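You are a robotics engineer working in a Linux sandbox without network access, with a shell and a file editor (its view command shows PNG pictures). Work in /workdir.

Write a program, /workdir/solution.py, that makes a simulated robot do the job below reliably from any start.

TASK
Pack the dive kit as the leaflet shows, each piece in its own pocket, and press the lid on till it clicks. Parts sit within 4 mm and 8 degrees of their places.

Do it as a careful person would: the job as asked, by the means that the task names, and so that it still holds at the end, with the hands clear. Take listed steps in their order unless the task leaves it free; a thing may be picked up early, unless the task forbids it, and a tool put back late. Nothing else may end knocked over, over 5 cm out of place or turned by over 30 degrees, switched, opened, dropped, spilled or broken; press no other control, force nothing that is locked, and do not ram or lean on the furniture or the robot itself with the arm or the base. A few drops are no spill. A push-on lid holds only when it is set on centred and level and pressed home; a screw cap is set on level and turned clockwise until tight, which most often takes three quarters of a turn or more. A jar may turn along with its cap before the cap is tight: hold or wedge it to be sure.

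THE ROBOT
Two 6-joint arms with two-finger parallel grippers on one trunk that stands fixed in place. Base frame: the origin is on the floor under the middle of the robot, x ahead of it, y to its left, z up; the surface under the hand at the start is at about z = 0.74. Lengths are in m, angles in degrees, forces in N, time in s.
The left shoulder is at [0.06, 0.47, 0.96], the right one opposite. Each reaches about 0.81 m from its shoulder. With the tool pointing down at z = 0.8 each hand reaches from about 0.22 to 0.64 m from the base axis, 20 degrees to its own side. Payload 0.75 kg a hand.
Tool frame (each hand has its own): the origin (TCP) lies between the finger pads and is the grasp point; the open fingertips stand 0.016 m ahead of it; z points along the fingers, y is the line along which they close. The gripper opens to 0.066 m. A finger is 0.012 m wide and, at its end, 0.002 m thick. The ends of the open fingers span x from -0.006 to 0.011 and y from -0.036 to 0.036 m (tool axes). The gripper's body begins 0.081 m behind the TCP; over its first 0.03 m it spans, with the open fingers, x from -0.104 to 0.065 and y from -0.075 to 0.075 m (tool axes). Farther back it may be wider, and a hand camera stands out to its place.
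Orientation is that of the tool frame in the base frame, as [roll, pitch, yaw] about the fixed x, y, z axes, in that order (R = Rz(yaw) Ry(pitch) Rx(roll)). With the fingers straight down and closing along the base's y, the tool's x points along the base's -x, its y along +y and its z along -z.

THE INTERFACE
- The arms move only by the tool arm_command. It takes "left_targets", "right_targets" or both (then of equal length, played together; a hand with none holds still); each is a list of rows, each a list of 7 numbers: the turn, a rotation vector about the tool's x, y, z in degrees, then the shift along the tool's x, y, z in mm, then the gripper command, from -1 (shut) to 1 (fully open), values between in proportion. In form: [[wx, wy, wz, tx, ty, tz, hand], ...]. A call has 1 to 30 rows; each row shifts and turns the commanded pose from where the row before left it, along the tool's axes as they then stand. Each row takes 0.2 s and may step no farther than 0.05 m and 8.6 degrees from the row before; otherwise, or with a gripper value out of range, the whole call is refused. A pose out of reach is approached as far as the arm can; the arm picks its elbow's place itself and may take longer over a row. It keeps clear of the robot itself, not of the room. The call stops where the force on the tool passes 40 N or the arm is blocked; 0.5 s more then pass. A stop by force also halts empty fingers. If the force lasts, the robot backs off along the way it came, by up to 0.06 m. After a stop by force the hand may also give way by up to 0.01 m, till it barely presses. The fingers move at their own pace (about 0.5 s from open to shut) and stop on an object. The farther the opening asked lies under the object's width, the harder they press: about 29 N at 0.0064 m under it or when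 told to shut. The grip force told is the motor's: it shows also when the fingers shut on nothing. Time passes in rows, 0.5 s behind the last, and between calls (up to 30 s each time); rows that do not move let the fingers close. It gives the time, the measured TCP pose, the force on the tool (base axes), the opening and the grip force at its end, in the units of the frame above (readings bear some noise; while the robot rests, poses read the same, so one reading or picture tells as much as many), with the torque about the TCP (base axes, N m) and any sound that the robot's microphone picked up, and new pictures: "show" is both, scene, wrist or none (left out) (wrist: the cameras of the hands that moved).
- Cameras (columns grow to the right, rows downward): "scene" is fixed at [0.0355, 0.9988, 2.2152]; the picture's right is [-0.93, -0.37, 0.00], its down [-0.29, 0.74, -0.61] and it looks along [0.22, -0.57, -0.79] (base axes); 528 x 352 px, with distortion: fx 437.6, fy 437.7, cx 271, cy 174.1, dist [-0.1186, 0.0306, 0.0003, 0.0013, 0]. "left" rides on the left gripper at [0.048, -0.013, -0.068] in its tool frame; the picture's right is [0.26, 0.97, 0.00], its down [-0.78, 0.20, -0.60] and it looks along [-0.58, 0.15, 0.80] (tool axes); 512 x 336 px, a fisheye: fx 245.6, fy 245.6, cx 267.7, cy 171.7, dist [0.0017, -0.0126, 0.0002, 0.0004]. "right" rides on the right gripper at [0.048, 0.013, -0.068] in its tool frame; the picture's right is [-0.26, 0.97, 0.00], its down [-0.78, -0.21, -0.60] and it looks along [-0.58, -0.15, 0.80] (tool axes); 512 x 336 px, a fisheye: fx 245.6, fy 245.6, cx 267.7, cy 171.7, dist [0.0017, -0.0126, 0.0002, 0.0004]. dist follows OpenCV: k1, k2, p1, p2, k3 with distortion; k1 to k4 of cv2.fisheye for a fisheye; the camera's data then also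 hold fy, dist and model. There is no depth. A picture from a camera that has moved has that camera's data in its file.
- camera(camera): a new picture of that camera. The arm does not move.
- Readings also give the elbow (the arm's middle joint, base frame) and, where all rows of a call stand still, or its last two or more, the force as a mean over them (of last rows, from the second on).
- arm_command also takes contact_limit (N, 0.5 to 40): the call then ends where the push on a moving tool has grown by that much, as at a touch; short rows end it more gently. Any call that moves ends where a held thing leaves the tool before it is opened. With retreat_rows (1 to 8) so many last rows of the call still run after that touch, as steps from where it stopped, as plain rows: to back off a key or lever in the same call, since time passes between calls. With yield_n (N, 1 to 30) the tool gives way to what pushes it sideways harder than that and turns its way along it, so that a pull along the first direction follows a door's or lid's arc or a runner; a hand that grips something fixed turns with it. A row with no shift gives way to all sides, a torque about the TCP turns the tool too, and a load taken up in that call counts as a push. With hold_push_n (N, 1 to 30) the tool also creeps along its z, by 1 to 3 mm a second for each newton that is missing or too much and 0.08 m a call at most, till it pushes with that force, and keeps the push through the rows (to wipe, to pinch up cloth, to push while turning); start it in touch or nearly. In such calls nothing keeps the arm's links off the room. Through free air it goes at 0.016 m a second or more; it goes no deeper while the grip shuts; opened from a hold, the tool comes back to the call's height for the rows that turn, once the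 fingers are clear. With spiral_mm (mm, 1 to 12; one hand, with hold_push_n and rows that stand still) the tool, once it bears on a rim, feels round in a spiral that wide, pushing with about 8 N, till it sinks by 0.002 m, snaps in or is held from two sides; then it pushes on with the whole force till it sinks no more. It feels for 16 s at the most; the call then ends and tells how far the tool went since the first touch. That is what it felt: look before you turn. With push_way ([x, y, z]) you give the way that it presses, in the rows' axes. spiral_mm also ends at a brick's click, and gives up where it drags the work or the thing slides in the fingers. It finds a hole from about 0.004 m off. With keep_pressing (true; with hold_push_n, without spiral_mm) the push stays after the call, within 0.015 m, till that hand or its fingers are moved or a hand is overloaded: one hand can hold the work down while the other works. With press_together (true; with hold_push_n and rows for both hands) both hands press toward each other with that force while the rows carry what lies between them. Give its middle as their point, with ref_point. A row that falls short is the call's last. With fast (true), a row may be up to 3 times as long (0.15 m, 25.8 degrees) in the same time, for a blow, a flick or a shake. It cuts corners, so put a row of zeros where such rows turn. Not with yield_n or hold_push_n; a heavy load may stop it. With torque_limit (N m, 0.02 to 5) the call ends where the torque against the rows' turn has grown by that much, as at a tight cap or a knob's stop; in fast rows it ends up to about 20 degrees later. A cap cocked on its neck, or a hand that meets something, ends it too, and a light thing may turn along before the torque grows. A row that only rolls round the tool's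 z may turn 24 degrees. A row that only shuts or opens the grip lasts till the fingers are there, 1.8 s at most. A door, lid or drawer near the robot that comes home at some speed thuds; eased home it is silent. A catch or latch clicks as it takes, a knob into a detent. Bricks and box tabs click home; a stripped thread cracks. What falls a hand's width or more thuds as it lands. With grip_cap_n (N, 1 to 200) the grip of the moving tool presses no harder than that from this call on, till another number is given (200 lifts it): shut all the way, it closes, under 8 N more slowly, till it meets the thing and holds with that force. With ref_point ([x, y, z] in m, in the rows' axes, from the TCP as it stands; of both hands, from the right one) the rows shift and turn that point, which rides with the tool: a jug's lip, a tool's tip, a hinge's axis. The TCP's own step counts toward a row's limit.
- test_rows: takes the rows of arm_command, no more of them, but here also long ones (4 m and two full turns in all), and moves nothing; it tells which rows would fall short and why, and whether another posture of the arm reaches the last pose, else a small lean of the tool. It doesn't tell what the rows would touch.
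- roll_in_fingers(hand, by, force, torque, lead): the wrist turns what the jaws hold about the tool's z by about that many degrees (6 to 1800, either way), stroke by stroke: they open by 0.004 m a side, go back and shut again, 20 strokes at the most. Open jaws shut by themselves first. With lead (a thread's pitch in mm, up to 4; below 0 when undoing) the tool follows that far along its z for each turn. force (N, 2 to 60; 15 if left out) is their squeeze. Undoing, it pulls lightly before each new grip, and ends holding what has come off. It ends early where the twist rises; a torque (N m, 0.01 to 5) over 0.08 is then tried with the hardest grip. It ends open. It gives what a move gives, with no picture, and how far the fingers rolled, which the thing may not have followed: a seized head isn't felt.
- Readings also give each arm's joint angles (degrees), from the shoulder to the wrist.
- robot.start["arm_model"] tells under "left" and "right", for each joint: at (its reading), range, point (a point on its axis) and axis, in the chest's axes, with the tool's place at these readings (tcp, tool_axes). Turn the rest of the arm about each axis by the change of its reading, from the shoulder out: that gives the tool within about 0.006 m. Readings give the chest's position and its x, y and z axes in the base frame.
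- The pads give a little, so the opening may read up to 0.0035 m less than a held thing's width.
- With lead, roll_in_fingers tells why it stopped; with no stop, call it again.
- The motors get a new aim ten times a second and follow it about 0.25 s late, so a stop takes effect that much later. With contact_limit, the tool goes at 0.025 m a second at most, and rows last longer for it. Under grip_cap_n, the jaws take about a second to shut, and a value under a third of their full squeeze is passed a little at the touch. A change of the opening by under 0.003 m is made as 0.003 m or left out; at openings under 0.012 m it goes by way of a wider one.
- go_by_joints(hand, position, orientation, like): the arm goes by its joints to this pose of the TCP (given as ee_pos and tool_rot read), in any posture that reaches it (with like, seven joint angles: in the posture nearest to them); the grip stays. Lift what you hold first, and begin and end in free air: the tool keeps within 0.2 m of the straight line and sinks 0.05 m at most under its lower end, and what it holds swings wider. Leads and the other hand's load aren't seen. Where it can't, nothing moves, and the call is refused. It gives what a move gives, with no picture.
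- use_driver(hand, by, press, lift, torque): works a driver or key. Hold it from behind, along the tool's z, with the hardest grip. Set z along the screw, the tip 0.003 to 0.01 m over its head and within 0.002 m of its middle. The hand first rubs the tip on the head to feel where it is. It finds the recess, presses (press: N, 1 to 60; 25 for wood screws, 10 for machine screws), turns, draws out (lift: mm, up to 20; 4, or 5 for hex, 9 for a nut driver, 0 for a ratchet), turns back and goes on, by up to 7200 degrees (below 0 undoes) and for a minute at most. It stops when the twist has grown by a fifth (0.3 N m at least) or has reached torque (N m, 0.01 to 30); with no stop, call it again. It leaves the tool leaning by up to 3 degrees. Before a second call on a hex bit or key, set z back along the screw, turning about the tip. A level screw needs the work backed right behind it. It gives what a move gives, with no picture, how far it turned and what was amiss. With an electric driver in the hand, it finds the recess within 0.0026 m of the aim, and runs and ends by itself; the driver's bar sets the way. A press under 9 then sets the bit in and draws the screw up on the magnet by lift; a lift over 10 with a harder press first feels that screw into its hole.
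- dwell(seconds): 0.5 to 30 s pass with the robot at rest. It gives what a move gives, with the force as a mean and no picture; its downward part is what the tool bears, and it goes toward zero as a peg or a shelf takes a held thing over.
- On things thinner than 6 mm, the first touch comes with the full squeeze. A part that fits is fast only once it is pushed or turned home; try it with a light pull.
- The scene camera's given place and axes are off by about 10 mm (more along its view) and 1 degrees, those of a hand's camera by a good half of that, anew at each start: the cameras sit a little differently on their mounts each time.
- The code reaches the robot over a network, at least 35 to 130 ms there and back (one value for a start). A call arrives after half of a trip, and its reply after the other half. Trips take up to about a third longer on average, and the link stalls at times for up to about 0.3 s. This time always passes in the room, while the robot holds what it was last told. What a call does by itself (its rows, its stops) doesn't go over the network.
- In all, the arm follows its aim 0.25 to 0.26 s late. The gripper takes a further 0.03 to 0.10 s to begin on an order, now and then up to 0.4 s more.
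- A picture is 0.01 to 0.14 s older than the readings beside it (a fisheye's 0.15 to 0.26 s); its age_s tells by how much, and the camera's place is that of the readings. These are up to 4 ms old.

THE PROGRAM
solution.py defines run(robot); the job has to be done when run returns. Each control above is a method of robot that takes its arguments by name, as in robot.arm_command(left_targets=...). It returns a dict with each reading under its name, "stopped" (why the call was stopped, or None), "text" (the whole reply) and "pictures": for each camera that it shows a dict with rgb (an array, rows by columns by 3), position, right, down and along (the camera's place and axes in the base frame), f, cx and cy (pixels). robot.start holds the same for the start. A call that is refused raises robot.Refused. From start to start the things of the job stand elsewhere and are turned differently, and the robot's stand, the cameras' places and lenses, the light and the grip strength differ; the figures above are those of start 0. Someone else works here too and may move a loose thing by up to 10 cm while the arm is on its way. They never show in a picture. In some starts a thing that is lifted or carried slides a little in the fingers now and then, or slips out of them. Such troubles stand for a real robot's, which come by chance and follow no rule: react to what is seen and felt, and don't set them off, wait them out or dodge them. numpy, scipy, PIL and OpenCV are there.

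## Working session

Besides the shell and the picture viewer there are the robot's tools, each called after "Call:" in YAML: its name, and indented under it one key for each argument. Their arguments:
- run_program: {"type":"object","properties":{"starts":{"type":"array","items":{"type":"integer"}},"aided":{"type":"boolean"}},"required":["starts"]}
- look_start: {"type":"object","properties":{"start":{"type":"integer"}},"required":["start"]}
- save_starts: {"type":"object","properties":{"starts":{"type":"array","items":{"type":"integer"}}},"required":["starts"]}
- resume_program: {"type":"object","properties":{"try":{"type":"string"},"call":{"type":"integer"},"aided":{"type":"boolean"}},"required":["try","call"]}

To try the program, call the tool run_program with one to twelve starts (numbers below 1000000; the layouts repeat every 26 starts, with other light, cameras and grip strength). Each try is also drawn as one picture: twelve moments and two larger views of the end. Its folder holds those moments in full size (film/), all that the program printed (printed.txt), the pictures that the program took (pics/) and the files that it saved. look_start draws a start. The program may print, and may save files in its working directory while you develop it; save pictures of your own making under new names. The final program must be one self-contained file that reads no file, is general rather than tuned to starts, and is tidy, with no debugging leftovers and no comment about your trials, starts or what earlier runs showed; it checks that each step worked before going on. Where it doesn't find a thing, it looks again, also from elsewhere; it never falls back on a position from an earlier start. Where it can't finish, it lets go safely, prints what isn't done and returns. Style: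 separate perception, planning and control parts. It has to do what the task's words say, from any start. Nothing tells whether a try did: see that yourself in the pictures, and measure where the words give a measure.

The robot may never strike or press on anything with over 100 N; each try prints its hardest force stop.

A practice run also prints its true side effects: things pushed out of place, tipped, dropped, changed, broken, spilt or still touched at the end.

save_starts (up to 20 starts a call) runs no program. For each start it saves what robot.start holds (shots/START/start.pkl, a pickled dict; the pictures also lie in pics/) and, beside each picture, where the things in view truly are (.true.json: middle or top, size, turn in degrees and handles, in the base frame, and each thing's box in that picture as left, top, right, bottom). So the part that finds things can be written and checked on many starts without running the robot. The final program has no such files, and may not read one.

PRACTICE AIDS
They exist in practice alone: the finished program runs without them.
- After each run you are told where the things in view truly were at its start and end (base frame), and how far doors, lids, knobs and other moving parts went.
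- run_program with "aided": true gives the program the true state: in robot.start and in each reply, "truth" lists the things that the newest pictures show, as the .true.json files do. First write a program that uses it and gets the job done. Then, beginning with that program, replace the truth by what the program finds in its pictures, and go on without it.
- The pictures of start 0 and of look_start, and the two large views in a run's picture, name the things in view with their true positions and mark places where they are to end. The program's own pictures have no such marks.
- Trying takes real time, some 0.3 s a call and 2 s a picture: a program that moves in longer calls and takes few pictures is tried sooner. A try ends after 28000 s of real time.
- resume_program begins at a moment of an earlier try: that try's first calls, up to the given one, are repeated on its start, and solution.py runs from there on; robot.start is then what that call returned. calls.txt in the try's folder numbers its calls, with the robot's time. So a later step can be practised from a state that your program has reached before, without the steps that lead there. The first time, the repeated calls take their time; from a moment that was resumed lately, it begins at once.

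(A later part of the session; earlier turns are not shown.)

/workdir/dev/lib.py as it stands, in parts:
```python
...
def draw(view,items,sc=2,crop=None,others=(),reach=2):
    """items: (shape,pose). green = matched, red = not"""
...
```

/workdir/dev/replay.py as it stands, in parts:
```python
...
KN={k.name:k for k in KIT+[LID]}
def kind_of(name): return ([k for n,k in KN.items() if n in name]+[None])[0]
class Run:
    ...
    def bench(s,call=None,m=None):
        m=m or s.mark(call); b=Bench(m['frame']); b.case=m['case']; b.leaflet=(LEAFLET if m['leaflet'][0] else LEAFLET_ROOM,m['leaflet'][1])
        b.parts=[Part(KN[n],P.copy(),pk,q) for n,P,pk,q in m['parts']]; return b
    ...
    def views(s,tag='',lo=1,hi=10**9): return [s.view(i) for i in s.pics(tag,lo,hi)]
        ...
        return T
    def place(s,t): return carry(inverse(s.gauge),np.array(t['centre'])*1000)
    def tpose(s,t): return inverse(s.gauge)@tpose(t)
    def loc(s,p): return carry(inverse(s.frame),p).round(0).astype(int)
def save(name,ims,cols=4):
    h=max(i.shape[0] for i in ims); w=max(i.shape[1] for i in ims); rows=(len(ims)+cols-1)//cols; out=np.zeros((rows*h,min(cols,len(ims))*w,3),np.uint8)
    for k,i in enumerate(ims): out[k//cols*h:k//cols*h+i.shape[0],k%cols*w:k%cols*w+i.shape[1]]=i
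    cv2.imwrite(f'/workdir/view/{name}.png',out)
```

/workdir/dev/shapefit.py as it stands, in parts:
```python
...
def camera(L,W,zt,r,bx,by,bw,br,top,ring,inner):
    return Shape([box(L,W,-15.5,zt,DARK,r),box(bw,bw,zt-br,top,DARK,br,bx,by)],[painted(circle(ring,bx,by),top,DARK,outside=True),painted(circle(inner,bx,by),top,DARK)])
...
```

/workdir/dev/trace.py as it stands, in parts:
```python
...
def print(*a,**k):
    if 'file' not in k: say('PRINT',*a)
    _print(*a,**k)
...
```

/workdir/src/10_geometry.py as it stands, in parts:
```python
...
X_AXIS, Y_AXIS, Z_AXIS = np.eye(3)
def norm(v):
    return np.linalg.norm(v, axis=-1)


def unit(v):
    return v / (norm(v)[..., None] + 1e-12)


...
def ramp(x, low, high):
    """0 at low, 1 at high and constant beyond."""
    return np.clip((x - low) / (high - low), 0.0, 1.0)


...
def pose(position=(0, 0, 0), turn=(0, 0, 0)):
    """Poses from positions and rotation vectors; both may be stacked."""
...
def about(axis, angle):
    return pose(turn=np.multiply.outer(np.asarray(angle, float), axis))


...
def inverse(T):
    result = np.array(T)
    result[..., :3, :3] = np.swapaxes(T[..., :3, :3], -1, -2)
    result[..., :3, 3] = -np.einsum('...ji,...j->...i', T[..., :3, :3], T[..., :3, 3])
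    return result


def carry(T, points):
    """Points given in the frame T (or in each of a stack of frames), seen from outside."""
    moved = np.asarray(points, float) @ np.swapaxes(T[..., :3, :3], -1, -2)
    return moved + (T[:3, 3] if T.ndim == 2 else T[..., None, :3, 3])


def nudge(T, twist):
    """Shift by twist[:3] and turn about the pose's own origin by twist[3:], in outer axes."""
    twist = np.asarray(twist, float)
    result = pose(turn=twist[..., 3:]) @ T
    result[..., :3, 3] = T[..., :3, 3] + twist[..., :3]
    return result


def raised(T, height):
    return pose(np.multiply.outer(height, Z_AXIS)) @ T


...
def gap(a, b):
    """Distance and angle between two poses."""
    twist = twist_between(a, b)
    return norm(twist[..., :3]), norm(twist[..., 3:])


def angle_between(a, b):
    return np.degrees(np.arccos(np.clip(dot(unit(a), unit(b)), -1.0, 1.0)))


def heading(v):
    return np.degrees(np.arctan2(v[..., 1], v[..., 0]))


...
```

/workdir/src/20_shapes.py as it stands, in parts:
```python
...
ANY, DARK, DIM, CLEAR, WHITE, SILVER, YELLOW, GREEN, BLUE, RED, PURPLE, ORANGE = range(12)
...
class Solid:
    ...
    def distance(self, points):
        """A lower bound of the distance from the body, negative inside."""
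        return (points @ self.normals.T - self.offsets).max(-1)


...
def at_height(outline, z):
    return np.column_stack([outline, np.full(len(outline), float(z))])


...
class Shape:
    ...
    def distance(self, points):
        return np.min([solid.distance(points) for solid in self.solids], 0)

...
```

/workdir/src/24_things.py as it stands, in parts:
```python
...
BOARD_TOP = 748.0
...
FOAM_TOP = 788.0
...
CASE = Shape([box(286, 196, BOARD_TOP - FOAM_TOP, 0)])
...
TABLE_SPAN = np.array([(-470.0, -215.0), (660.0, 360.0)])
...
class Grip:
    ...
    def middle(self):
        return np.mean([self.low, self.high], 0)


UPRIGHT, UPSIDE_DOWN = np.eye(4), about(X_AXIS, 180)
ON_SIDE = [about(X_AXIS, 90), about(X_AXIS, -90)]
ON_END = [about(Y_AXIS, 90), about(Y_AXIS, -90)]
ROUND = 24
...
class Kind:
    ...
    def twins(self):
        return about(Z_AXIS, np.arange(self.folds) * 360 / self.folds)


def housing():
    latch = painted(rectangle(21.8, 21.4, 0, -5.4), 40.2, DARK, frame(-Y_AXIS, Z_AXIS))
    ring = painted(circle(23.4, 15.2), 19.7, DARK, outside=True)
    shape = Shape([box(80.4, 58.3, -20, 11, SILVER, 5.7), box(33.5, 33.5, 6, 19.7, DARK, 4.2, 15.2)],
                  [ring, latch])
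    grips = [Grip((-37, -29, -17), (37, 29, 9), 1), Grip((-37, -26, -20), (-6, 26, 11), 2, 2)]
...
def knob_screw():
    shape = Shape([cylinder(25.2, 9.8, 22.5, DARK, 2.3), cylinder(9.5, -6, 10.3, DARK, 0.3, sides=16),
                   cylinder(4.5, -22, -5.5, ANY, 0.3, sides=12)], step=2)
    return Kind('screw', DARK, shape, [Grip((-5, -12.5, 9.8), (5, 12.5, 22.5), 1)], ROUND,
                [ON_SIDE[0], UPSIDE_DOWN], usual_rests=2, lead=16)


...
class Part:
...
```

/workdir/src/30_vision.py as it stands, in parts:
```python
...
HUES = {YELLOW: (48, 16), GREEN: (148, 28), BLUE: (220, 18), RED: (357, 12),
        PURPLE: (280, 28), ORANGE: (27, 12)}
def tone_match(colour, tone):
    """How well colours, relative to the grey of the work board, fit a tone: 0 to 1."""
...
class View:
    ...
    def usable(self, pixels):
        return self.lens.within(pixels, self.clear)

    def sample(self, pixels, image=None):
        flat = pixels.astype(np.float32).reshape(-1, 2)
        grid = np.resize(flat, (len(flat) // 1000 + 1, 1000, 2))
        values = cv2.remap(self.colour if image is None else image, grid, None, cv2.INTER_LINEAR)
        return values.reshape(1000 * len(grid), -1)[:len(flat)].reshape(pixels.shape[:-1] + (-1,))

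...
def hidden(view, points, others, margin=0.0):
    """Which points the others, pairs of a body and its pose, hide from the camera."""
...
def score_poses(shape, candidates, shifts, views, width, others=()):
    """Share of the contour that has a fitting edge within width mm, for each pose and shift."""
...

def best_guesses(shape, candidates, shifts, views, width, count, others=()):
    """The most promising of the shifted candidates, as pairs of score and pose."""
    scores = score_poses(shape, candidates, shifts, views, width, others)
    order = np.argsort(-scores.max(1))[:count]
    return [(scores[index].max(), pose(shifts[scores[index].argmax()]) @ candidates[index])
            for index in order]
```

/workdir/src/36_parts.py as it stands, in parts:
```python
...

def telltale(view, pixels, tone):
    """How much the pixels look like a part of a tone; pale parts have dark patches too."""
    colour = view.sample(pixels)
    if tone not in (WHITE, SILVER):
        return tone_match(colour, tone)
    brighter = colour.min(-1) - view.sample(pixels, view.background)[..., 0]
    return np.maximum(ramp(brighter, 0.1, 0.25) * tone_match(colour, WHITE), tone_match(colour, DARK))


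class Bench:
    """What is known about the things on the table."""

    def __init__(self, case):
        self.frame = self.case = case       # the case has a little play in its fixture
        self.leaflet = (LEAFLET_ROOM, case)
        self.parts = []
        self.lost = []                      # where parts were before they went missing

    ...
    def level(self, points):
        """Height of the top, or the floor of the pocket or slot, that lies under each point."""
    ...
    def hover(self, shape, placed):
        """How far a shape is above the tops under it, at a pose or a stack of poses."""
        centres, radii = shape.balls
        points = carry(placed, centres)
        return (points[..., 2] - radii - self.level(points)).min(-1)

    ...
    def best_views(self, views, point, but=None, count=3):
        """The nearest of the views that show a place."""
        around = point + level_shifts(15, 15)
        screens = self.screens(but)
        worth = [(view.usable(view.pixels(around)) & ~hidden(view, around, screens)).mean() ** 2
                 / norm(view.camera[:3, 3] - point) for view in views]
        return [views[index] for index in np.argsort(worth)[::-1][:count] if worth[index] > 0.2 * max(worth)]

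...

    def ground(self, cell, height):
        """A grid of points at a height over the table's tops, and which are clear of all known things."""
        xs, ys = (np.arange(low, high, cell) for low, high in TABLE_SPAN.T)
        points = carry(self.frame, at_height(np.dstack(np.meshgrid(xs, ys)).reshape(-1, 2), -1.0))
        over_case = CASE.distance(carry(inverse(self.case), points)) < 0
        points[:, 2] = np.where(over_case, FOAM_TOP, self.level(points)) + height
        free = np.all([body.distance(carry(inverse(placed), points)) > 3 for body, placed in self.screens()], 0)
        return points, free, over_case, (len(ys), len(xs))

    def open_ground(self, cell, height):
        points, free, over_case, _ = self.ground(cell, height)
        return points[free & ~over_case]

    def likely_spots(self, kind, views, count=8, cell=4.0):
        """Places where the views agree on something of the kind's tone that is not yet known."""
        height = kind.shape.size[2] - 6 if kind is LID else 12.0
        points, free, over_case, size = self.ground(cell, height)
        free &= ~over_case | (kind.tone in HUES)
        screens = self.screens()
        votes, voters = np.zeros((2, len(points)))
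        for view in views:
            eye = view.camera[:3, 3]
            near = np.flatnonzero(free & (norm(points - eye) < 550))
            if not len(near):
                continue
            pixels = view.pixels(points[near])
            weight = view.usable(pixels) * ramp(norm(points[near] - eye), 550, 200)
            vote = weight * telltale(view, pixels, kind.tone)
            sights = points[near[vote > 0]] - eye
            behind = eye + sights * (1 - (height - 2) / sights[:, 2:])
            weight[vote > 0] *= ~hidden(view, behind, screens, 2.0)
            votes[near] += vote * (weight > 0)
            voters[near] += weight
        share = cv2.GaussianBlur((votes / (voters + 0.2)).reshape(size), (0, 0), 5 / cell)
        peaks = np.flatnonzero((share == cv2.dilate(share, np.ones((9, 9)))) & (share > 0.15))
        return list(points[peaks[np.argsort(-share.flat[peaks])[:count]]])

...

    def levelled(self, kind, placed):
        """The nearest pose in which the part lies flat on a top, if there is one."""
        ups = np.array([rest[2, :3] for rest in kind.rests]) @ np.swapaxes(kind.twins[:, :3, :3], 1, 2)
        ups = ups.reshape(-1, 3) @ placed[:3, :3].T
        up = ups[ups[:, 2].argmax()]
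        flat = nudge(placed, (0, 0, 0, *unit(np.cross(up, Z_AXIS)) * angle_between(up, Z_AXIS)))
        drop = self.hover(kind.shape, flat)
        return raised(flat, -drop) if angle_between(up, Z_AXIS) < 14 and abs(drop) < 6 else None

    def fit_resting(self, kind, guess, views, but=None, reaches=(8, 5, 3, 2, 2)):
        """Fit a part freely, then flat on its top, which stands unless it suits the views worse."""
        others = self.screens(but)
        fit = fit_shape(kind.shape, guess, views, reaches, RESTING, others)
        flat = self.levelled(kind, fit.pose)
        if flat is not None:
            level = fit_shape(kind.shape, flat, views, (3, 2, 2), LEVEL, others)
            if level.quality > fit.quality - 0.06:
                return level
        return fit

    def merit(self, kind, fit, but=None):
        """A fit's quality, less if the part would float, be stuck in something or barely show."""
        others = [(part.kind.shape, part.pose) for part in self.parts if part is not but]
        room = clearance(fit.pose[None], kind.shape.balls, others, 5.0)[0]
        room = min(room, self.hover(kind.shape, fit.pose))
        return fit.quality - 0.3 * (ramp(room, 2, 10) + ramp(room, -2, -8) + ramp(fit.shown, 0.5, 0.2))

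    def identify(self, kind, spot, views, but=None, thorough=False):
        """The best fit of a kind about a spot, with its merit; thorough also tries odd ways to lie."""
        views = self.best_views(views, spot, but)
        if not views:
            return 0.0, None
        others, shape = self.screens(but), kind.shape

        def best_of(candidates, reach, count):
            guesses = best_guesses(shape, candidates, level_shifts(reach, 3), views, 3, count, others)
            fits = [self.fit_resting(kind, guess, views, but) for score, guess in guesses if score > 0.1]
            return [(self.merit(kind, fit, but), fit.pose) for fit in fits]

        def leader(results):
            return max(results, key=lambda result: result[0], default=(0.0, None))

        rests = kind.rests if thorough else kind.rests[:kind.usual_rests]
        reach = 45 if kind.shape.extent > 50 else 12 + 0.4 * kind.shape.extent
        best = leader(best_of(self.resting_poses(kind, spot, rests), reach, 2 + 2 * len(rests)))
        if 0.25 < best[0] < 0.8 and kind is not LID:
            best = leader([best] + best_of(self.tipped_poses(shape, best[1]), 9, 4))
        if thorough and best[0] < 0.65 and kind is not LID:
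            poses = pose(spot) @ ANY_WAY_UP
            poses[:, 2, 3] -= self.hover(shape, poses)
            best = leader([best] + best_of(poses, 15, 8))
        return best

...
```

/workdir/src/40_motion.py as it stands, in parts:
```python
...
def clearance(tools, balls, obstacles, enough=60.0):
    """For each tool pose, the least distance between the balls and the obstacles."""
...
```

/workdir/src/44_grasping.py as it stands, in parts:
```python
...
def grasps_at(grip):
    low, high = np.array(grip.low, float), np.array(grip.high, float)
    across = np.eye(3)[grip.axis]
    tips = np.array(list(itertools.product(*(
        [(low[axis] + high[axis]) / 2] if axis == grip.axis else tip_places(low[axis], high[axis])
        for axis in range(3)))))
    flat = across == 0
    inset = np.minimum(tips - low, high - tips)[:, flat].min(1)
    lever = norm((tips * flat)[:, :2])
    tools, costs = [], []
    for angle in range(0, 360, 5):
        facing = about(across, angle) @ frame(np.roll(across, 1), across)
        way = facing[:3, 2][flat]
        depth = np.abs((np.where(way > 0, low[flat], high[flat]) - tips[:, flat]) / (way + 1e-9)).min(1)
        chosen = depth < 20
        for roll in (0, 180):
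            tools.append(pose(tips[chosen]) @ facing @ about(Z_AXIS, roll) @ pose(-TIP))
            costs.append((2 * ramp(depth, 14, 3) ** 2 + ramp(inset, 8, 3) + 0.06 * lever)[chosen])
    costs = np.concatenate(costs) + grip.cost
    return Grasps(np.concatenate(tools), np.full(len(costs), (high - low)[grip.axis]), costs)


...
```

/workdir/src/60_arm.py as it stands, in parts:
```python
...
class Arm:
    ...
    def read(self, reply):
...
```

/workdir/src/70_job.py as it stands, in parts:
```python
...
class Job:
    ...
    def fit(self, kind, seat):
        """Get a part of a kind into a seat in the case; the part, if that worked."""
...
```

View /workdir/view/a.png

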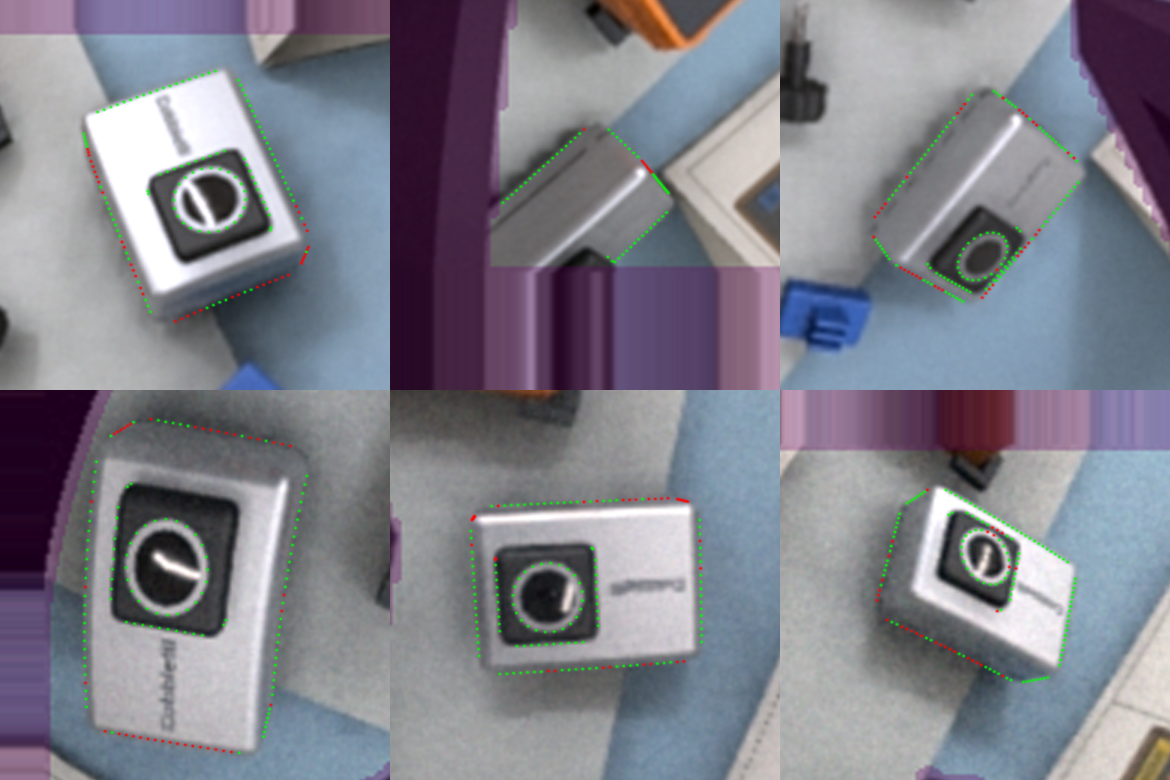

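```bash
cd /workdir/dev; grep -n -A22 "^start 6\b\|^6\b\|=== 6" ../alltrue.txt | head -30; cat > u2.py <<'EOF'
from replay import *
def votes_map(self,kind,views,cell=4.0,tell=telltale,height=12.0):
        points, free, over_case, size = self.ground(cell, height)
        free &= ~over_case | (kind.tone in HUES)
        screens = self.screens()
        votes, voters = np.zeros((2, len(points)))
        for view in views:
            eye = view.camera[:3, 3]
            near = np.flatnonzero(free & (norm(points - eye) < 550))
            if not len(near):
                continue
            pixels = view.pixels(points[near])
            weight = view.usable(pixels) * ramp(norm(points[near] - eye), 550, 200)
            vote = weight * tell(view, pixels, kind.tone)
            sights = points[near[vote > 0]] - eye
            behind = eye + sights * (1 - (height - 2) / sights[:, 2:])
            weight[vote > 0] *= ~hidden(view, behind, screens, 2.0)
            votes[near] += vote * (weight > 0)
            voters[near] += weight
        return (votes / (voters + 0.2)).reshape(size), voters.reshape(size)
def tell2(view,pixels,tone):
    colour = view.sample(pixels)
    brighter = colour.min(-1) - view.sample(pixels, view.background)[..., 0]
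    return np.maximum(ramp(np.abs(brighter), 0.08, 0.22) * tone_match(colour, SILVER), tone_match(colour, DARK))
ims=[]
if __name__=='__main__':
  for run in ('016_start6','016_start17'):
    R=Run(run); V=R.views('survey')+R.views('sight_case'); b=R.bench(99); b.parts=[p for p in b.parts if p.kind.name not in('housing','battery')]
    for tell in (telltale,tell2):
        s,n=votes_map(b,KN['housing'],V,tell=tell)
        ims.append(cv2.resize(cv2.cvtColor((s[::-1]*255).astype(np.uint8),cv2.COLOR_GRAY2BGR),None,fx=2.5,fy=2.5,interpolation=0))
    ims.append(cv2.resize(cv2.cvtColor(np.clip(n[::-1]*50,0,255).astype(np.uint8),cv2.COLOR_GRAY2BGR),None,fx=2.5,fy=2.5,interpolation=0))
  save('a',[ims[i] for i in (0,3,1,4,2,5)],2)
EOF
python u2.py; head -c 1500 ../alltrue.txt
```

```text
--- start 0
  black knob screw   [0.411, -0.587, 0.762] yaw    22.0 tilt 180 z [0.74, 0.785] size [0.025, 0.025, 0.045]
  black knob screw   [0.482, -0.464, 0.761] yaw   173.0 tilt  90 z [0.747, 0.775] size [0.025, 0.025, 0.045]
  blue buckle        [0.337, -0.359, 0.761] yaw  -178.0 tilt   0 z [0.748, 0.774] size [0.04, 0.026, 0.026]
  blue buckle        [0.553, -0.474, 0.758] yaw    36.0 tilt  15 z [0.739, 0.776] size [0.04, 0.026, 0.026]
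  clear case lid     [0.475, 0.325, 0.779] yaw     1.0 tilt   0 z [0.748, 0.81] size [0.286, 0.196, 0.062]
  green dive light   [0.315, -0.2, 0.76] yaw  -167.0 tilt  20 z [0.738, 0.783] size [0.04, 0.04, 0.03]
  kit camera         [0.65, -0.32, 0.763] yaw    18.0 tilt   0 z [0.748, 0.779] size [0.066, 0.046, 0.031]
  orange filter      [0.5, -0.18, 0.774] yaw     0.0 tilt   0 z [0.752, 0.796] size [0.052, 0.01, 0.044]
  purple filter      [0.5, -0.24, 0.774] yaw     0.0 tilt   0 z [0.752, 0.796] size [0.052, 0.01, 0.044]
  red filter         [0.5, -0.21, 0.774] yaw     0.0 tilt   0 z [0.752, 0.796] size [0.052, 0.01, 0.044]
  silver housing     [0.61, -0.19, 0.768] yaw   -85.0 tilt   0 z [0.748, 0.788] size [0.08, 0.058, 0.04]
  twin charger       [0.64, -0.449, 0.762] yaw     1.0 tilt   0 z [0.748, 0.776] size [0.05, 0.044, 0.028]
  white battery      [0.5, -0.345, 0.769] yaw     0.0 tilt   0 z [0.752, 0.786] size [0.032, 0.011, 0.034]
  white battery      [0.5, -0.315, 0.769] yaw     0.0 tilt   0 z [0.752, 0.786] size [0.032, 0.011, 0.03
```

View /workdir/view/a.png

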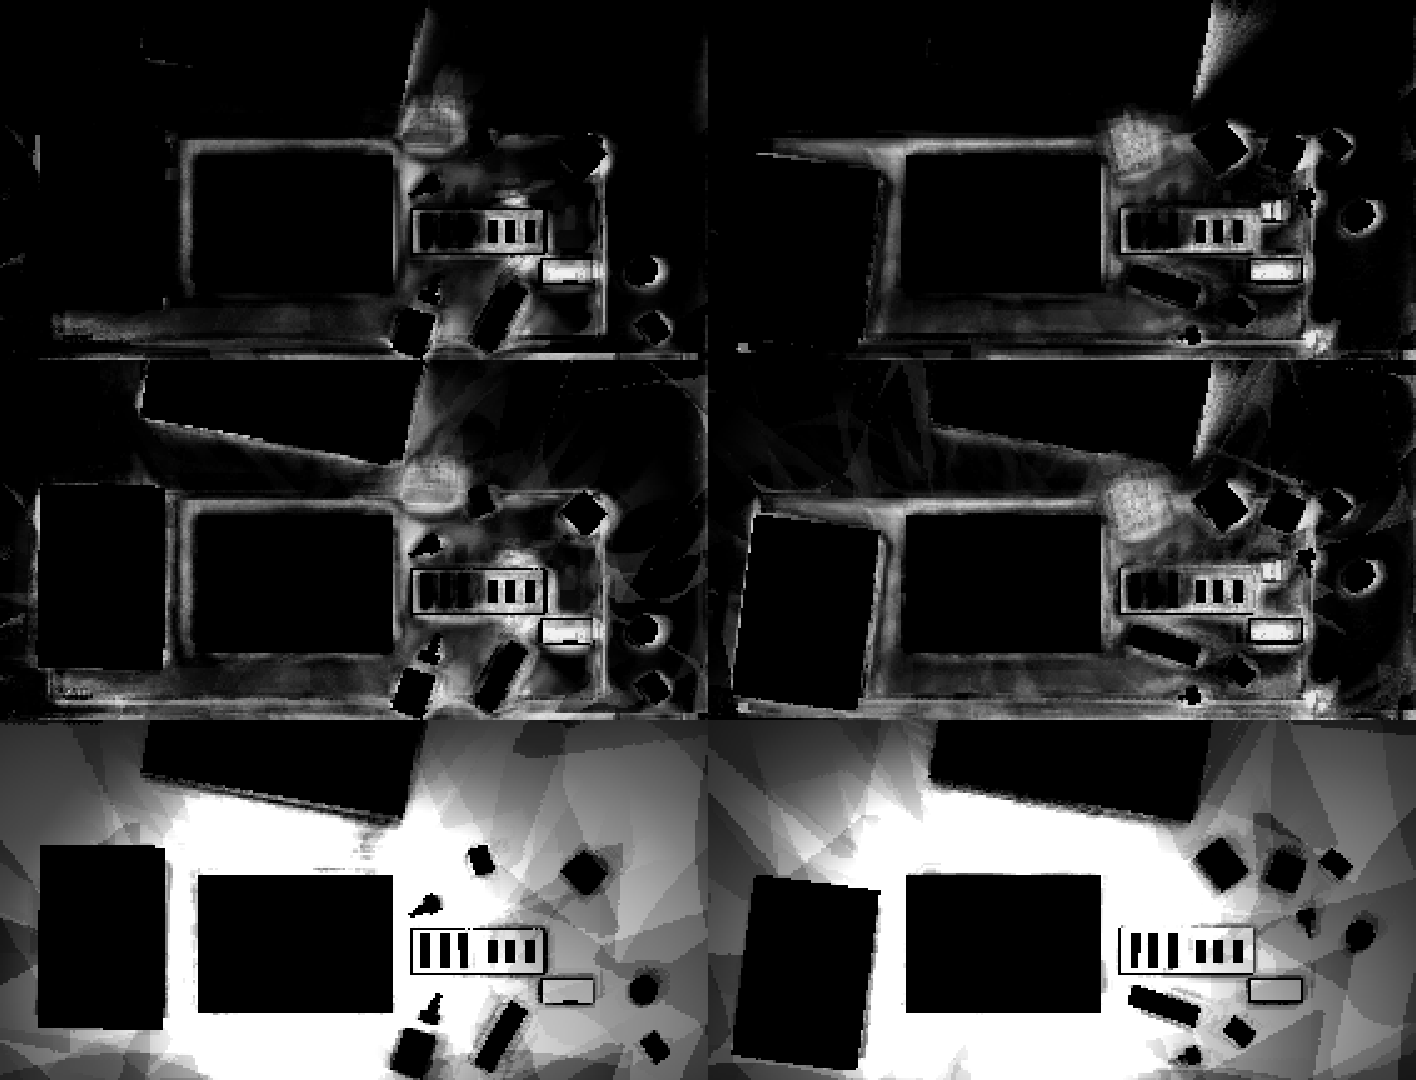

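```bash
cd /workdir; python - <<'EOF'
import re
p='src/36_parts.py'; s=open(p).read()
s=s.replace('''def telltale(view, pixels, tone):
    """How much the pixels look like a part of a tone; pale parts have dark patches too."""
    colour = view.sample(pixels)
    if tone not in (WHITE, SILVER):
        return tone_match(colour, tone)
    brighter = colour.min(-1) - view.sample(pixels, view.background)[..., 0]
    return np.maximum(ramp(brighter, 0.1, 0.25) * tone_match(colour, WHITE), tone_match(colour, DARK))
''','''def telltale(view, pixels, tone, on_dark):
    """How much the pixels look like a part of a tone; pale parts have dark patches too."""
    colour = view.sample(pixels)
    if tone in HUES:
        return tone_match(colour, tone)
    dark = tone_match(colour, DARK) * ~on_dark
    if tone == DARK:
        return dark
    brighter = colour.min(-1) - view.sample(pixels, view.background)[..., 0]
    return np.maximum(ramp(brighter, 0.1, 0.25) * tone_match(colour, WHITE), dark)
''')
s=s.replace('''        """A grid of points at a height over the table's tops, and which are clear of all known things."""''','''        """A grid of points at a height over the tops; which are clear of all known things and which over a fixture."""''')
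s=s.replace('''        over_case = CASE.distance(carry(inverse(self.case), points)) < 0
        points[:, 2] = np.where(over_case, FOAM_TOP, self.level(points)) + height
        free = np.all([body.distance(carry(inverse(placed), points)) > 3 for body, placed in self.screens()], 0)
        return points, free, over_case, (len(ys), len(xs))
''','''        over_case = CASE.distance(carry(inverse(self.case), points)) < 0
        levels = np.where(over_case, FOAM_TOP, self.level(points))
        points[:, 2] = levels + height
        free = np.all([body.distance(carry(inverse(placed), points)) > 3 for body, placed in self.screens()], 0)
        return points, free, levels > BOARD_TOP, (len(ys), len(xs))
''')
s=s.replace('''        points, free, over_case, _ = self.ground(cell, height)
        return points[free & ~over_case]''','''        points, free, on_fixture, _ = self.ground(cell, height)
        return points[free & ~on_fixture]''')
s=s.replace('''        points, free, over_case, size = self.ground(cell, height)
        free &= ~over_case | (kind.tone in HUES)
''','''        points, free, on_fixture, size = self.ground(cell, height)
''')
s=s.replace("telltale(view, pixels, kind.tone)","telltale(view, pixels, kind.tone, on_fixture[near])")
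s=s.replace("(0, 0), 5 / cell)","(0, 0), (3 + 0.15 * kind.grips[0].width) / cell)")
open(p,'w').write(s)
p='src/24_things.py'; s=open(p).read()
s=s.replace('''        return np.mean([self.low, self.high], 0)
''','''        return np.mean([self.low, self.high], 0)

    @property
    def width(self):
        return self.high[self.axis] - self.low[self.axis]
''')
open(p,'w').write(s)
p='src/44_grasping.py'; s=open(p).read()
s=s.replace("np.full(len(costs), (high - low)[grip.axis])","np.full(len(costs), float(grip.width))")
open(p,'w').write(s)
p='dev/replay.py'; s=open(p).read()
s=s.replace("""    def place(s,t)""","""    def things(s,call=10**9):
        T=[]
        for l in s.log[:call+1]:
            for t in (l['reply'] or {}).get('truth',[]):
                if kind_of(t['name']): T=[u for u in T if u['name']!=t['name'] or norm(np.subtract(u['centre'],t['centre']))>0.008]+[t]
        return T
    def place(s,t)""")
open(p,'w').write(s)
EOF
cd dev; cat > u1.py <<'EOF'
from replay import *
ims=[]
for run in ('016_start6','016_start17'):
    R=Run(run); V=R.views('survey')+R.views('sight_case'); b=R.bench(99); b.parts=[p for p in b.parts if p.kind.name not in('housing','battery')]
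    for n in ('housing','battery'):
        k=KN[n]; T=[t for t in R.things() if kind_of(t['name']) is k]
        for t in T: print(n,R.loc(R.place(t)),t['yaw'],t['tilt'])
        S=b.likely_spots(k,V); print([R.loc(s).tolist() for s in S])
        for t in T:
            p=R.place(t); s=min(S,key=lambda s:norm(s-p)); m,P=b.identify(k,s,V); bv=b.best_views(V,s); print('  seed',R.loc(s),[v.call for v in bv],round(m,2),P is not None and (P[:3,3]-p), P is not None and heading(P[:3,0]))
            if m<0.7 and P is not None: ims+=[draw(v,[(k.shape,P)],3,110,b.screens()) for v in bv]
            if n=='housing' and P is not None: b.parts.append(Part(k,P))
save('a',ims,3)
EOF
python u1.py
```

```text
housing [214 159 -22] -93.0 12
[[426, -75, -6], [366, -59, -28], [186, 81, -28], [242, -171, -28], [6, 33, 12], [362, -163, -28], [406, -215, -36], [246, 177, -36]]
  seed [246 177 -36] [41, 40, 23] 0.75 [ 0.31 -0.1   0.13] -94.2465881010347
battery [347  41 -23] 98.0 0
battery [358 -62 -23] 134.0 0
battery [375 -10 -19] 0.0 0
[[430, -79, -6], [370, -63, -28], [482, -75, -28], [494, 93, -36], [354, 37, -28], [422, -215, -36], [182, 73, -28], [6, 29, 12]]
  seed [354  37 -28] [42, 44, 21] 0.67 [7.01 1.14 1.78] 98.06214144478729
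  seed [370 -63 -28] [42, 38, 43] 0.65 [ 0.59  0.39 -0.09] 133.69534968399597
  seed [354  37 -28] [42, 44, 21] 0.67 [58.1  28.97 -2.22] 98.06214144478729
housing [204 120 -20] -166.0 0
[[434, -75, -6], [498, -183, -36], [210, 129, -28], [-174, 113, -28], [430, 21, -28], [490, 105, -28], [338, 293, -36], [-6, 37, 12]]
  seed [210 129 -28] [23, 41, 43] 0.76 [ 0.53 -0.35 -0.22] -165.57466467409358
battery [ 498 -185  -31] -18.0 0
battery [345 -10 -19] 0.0 0
battery [430  21 -35] 1.0 90
[[430, -75, -6], [490, -183, -28], [486, 101, -28], [422, 21, -28], [326, 261, -36], [-170, 117, -28], [334, 297, -36], [658, -215, -36]]
  seed [ 490 -183  -28] [44, 43, 39] 0.71 [ 0.68 -0.12  0.16] 162.8116448116854
  seed [422  21 -28] [46, 45, 44] 0.68 [ 32.49 -84.53 -15.09] 1.5202443914609416
  seed [422  21 -28] [46, 45, 44] 0.68 [0.95 0.27 0.91] 1.5202443914609416
```

View /workdir/view/a.png

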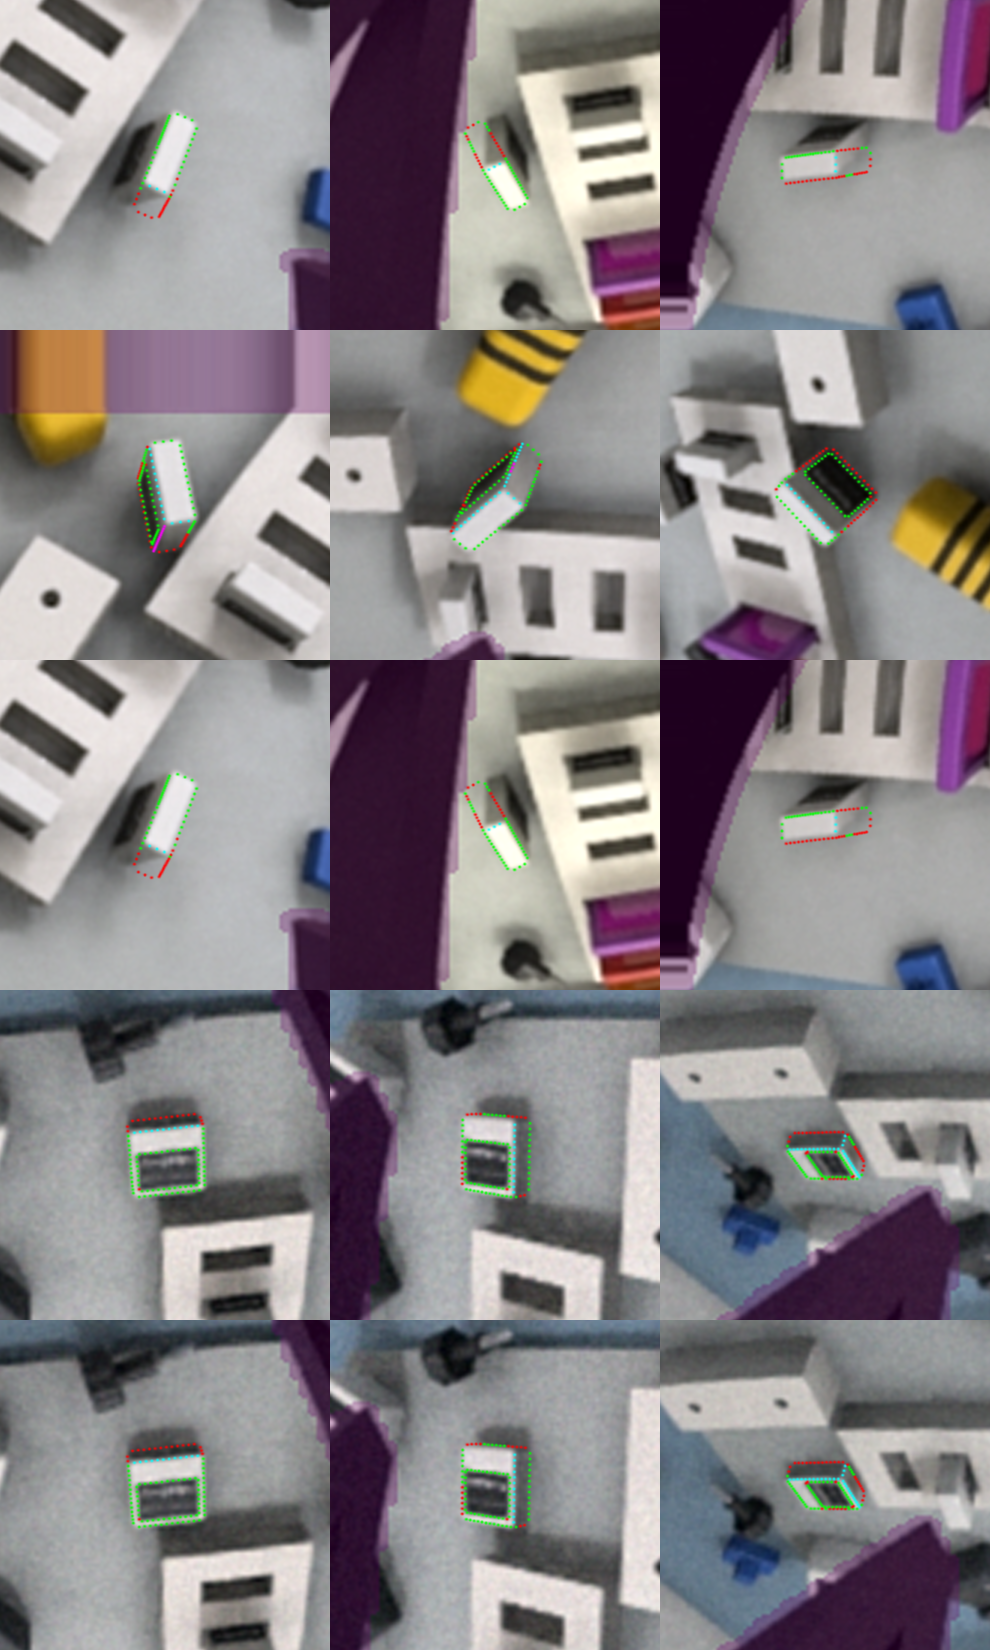

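```bash
cd /workdir; python - <<'EOF'
p='src/36_parts.py'; s=open(p).read()
old=s[s.index('def telltale'):s.index('class Bench')]
s=s.replace(old,'''def telltale(view, pixels, tone, levels):
    """How much the pixels look like a part of a tone, and unlike the tops at these levels.

    Pale parts have dark patches too. The foam is dark; the rack and the screw block are white.
    """
    colour = view.sample(pixels)
    if tone in HUES:
        return tone_match(colour, tone)
    dark = tone_match(colour, DARK) * (levels <= BOARD_TOP if tone != DARK else levels < FOAM_TOP)
    if tone == DARK:
        return dark
    brighter = colour.min(-1) - view.sample(pixels, view.background)[..., 0]
    pale = tone_match(colour, WHITE) * ((levels <= BOARD_TOP) | (levels >= FOAM_TOP))
    return np.maximum(ramp(brighter, 0.1, 0.25) * pale, dark)


''')
old=s[s.index('    def ground('):s.index('    def likely_spots')]
s=s.replace(old,'''    def ground(self, cell, height):
        """A grid of points at a height over the tops, and which of them are clear of all known things."""
        xs, ys = (np.arange(low, high, cell) for low, high in TABLE_SPAN.T)
        points = carry(self.frame, at_height(np.dstack(np.meshgrid(xs, ys)).reshape(-1, 2), -1.0))
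        over_case = CASE.distance(carry(inverse(self.case), points)) < 0
        points[:, 2] = np.where(over_case, FOAM_TOP, self.level(points)) + height
        free = np.all([body.distance(carry(inverse(placed), points)) > 3 for body, placed in self.screens()], 0)
        return points, free, (len(ys), len(xs))

    def open_ground(self, cell, height):
        points, free, _ = self.ground(cell, height)
        return points[free & (points[:, 2] <= BOARD_TOP + height)]

''')
s=s.replace("points, free, on_fixture, size = self.ground(cell, height)","points, free, size = self.ground(cell, height)")
s=s.replace("kind.tone, on_fixture[near])","kind.tone, points[near, 2] - height)")
old=s[s.index('    def levelled('):s.index('    def fit_resting')]
s=s.replace(old,'''    def levelled(self, kind, placed):
        """The nearest pose in which the part lies flat on a top, if there is one."""
        up = kind.nearest_up(placed)
        flat = nudge(placed, (0, 0, 0, *unit(np.cross(up, Z_AXIS)) * angle_between(up, Z_AXIS)))
        drop = self.hover(kind.shape, flat)
        return raised(flat, -drop) if angle_between(up, Z_AXIS) < 14 and abs(drop) < 6 else None

''')
old=s[s.index('    def merit('):s.index('    def identify')]
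s=s.replace(old,'''    def merit(self, kind, fit, but=None):
        """A fit's quality, less if the part would float, topple, be stuck in something or barely show."""
        placed, balls = fit.pose, kind.shape.balls
        others = [(part.kind.shape, part.pose) for part in self.parts if part is not but]
        room = min(clearance(placed[None], balls, others, 5.0)[0], self.hover(kind.shape, placed))
        propped = (np.ptp(self.level(carry(placed, balls[0]))) > 0
                   or clearance(placed[None], balls, self.screens(but), 5.0)[0] < 3)
        askew = 0.0 if propped else ramp(angle_between(kind.nearest_up(placed), Z_AXIS), 5, 10)
        return fit.quality - 0.3 * (ramp(room, 2, 10) + ramp(room, -2, -8) + askew + ramp(fit.shown, 0.5, 0.2))

''')
open(p,'w').write(s)
p='src/24_things.py'; s=open(p).read()
s=s.replace('''        return about(Z_AXIS, np.arange(self.folds) * 360 / self.folds)
''','''        return about(Z_AXIS, np.arange(self.folds) * 360 / self.folds)

    def nearest_up(self, placed):
        """Of the part's axes that point up in some rest, the steepest at a pose."""
        ups = np.array([rest[2, :3] for rest in self.rests]) @ np.swapaxes(self.twins[:, :3, :3], 1, 2)
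        ups = ups.reshape(-1, 3) @ placed[:3, :3].T
        return ups[ups[:, 2].argmax()]
''')
s=s.replace("[ON_SIDE[0], UPSIDE_DOWN], usual_rests=2, lead=16)","[ON_SIDE[0], UPSIDE_DOWN, about(X_AXIS, 72)], usual_rests=3, lead=16)")
open(p,'w').write(s)
p='src/30_vision.py'; s=open(p).read()
old=s[s.index('def best_guesses'):]
s=s.replace(old,'''def best_guesses(shape, candidates, shifts, views, width, count, others=()):
    """The most promising of the shifted candidates that are not alike, as pairs of score and pose."""
    scores = score_poses(shape, candidates, shifts, views, width, others)
    guesses, scores = pose(shifts[scores.argmax(1)]) @ np.array(candidates), scores.max(1)
    chosen = []
    while len(chosen) < count and scores.max() >= 0:
        chosen.append((scores.max(), guesses[scores.argmax()]))
        distances, angles = gap(chosen[-1][1], guesses)
        scores[(distances < 2 * width) & (angles < 10)] = -1.0
    return chosen
''')
open(p,'w').write(s)
EOF
cd dev; sed -n 1,60p t22.py; cat > u3.py <<'EOF'
from replay import *
rng=np.random.default_rng(0)
for run in sys.argv[2:]:
    R=Run(run); V=R.views('survey',hi=60)+R.views('sight_case'); 
    for n in sys.argv[1].split(','):
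        b=R.bench(60); k=KN[n]; b.parts=[p for p in b.parts if p.kind is not k]; T=[t for t in R.things(60) if kind_of(t['name']) is k]
        print(n,[R.loc(s).tolist() for s in b.likely_spots(k,V)])
        for t in T:
            p=R.place(t); out=[]; t0=time.time()
            for i in range(6):
                s=p+np.append(rng.uniform(-1,1,2)*k.shape.extent*0.45,0); s[2]=b.level(s[None])[0]+12
                m,P=b.identify(k,s,V); out.append('%.2f/%.1f'%(m,norm(P[:3,3]-p)) if P is not None else '-')
            print('  ',R.loc(p),t['tilt'],out,'%.1fs'%((time.time()-t0)/6))
EOF
python u3.py housing,battery,screw 016_start6 016_start17
```

```text
from data import *
D=views()
KN={k.name:k for k in KIT+[LID]}
def kind_of(name): return ([k for n,k in KN.items() if n in name]+[None])[0]
def report(B,truth):
    for t in truth:
        k=kind_of(t['name'])
        if k is None: continue
        c=np.array(t['centre'])*1000; P=B.of_kind(k)
        if not P: print('   MISSING',t['name'],c,t['tilt']); continue
        p=min(P,key=lambda p:norm(p.pose[:3,3]-c)); e=p.pose[:3,3]-c; tl=angle_between(p.pose[:3,2],Z_AXIS); dy=wrap(k.folds*(heading(p.pose[:3,0])-t['yaw']))/k.folds
        bad=norm(e)>3 or abs(tl-t['tilt'])>5 or (t['tilt']<45 and k.folds<ROUND and abs(dy)>4)
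        if bad or '-a' in sys.argv or p.quality<0.7: print('   %-14s q%.2f'%(k.name,p.quality),e.round(1),'yaw %.1f tilt %.0f/%d'%(dy,tl,t['tilt']),'<<<<<' if bad else '')
if __name__=='__main__':
  for s,d in D.items():
    C=d['casepose']; B=Bench(C); t=time.time(); print(s,B.find_leaflet(d['case']),(inverse(C)@B.leaflet[1])[:3,3],time.time()-t)
    idf=B.identify
    def ident(kind,spot,*a,**k):
        t=time.time(); r=idf(kind,spot,*a,**k); 
        if '-v' in sys.argv and kind.tone not in HUES: print('      ',kind.name,spot.round(0),'%.2f'%r[0],None if r[1] is None else r[1][:3,3].round(0),'%.1fs'%(time.time()-t))
        return r
    B.identify=ident
    t=time.time(); B.search(d['survey']+d['lid']+d['case']); print(time.time()-t); report(B,d['truth'])
housing [[186, 81, -28], [242, -171, -28], [6, 33, 12], [362, -163, -28], [406, -215, -36], [246, 177, -36], [486, -75, -28], [-62, 29, 12]]
   [214 159 -22] 12 ['0.75/0.7', '0.77/1.2', '0.79/1.2', '0.75/0.7', '0.79/1.0', '0.76/1.0'] 1.3s
battery [[370, -63, -28], [486, -75, -28], [494, 93, -36], [354, 37, -28], [422, -215, -36], [182, 73, -28], [6, 29, 12], [226, -171, -28]]
   [347  41 -23] 0 ['0.72/0.8', '0.72/0.8', '0.72/0.8', '0.67/0.9', '0.67/0.9', '0.67/0.9'] 1.7s
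   [358 -62 -23] 0 ['0.65/0.7', '0.65/0.7', '0.65/0.7', '0.65/0.7', '0.55/5.2', '0.65/0.7'] 1.5s
   [375 -10 -19] 0 ['0.80/1.2', '0.80/1.2', '0.82/0.8', '0.82/0.8', '0.80/1.2', '0.81/0.9'] 1.9s
screw [[218, -115, -28], [218, 65, -28], [422, -215, -36], [490, -79, -36], [378, -63, -28], [350, 37, -28], [254, 173, -36], [494, 89, -36]]
   [ 221 -102  -27] 90 ['0.97/0.4', '0.97/0.4', '0.97/0.4', '0.97/0.4', '0.97/0.4', '0.97/0.4'] 1.2s
   [205  57 -27] 90 ['0.89/0.7', '0.89/0.7', '0.89/0.7', '0.86/0.8', '0.89/0.7', '0.86/0.8'] 1.2s
housing [[210, 129, -28], [-174, 113, -28], [490, 105, -28], [338, 293, -36], [-6, 37, 12], [-78, 25, 12], [658, -215, -36], [274, -215, -36]]
   [204 120 -20] 0 ['0.72/0.7', '0.76/0.7', '0.82/0.8', '0.75/0.7', '0.75/0.7', '0.83/0.8'] 1.4s
battery [[490, -183, -28], [486, 101, -28], [422, 21, -28], [326, 261, -36], [-170, 117, -28], [334, 297, -36], [658, -215, -36], [-2, 37, 12]]
   [ 498 -185  -31] 0 ['0.71/0.7', '0.71/0.7', '0.71/0.7', '0.71/0.7', '0.71/0.7', '0.71/0.7'] 1.6s
   [345 -10 -19] 0 ['0.75/0.4', '0.75/0.4', '0.75/0.4', '0.74/0.4', '0.74/0.4', '0.74/0.4'] 2.4s
   [430  21 -35] 90 ['0.68/1.3', '0.68/1.3', '0.68/1.3', '0.68/1.3', '0.68/1.3', '0.68/1.3'] 1.5s
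screw [[302, -179, -28], [490, 45, -28], [490, 105, -28], [658, -215, -36], [334, 297, -36], [378, 149, -36], [262, -215, -36], [406, -3, -28]]
   [490  30 -27] 90 ['0.85/1.0', '0.85/1.0', '0.85/1.0', '0.85/1.1', '0.85/1.0', '0.84/1.0'] 1.2s
   [ 288 -184  -27] 90 ['0.93/0.7', '0.85/0.2', '0.93/0.7', '0.93/0.7', '0.91/0.6', '0.93/0.7'] 1.2s
```

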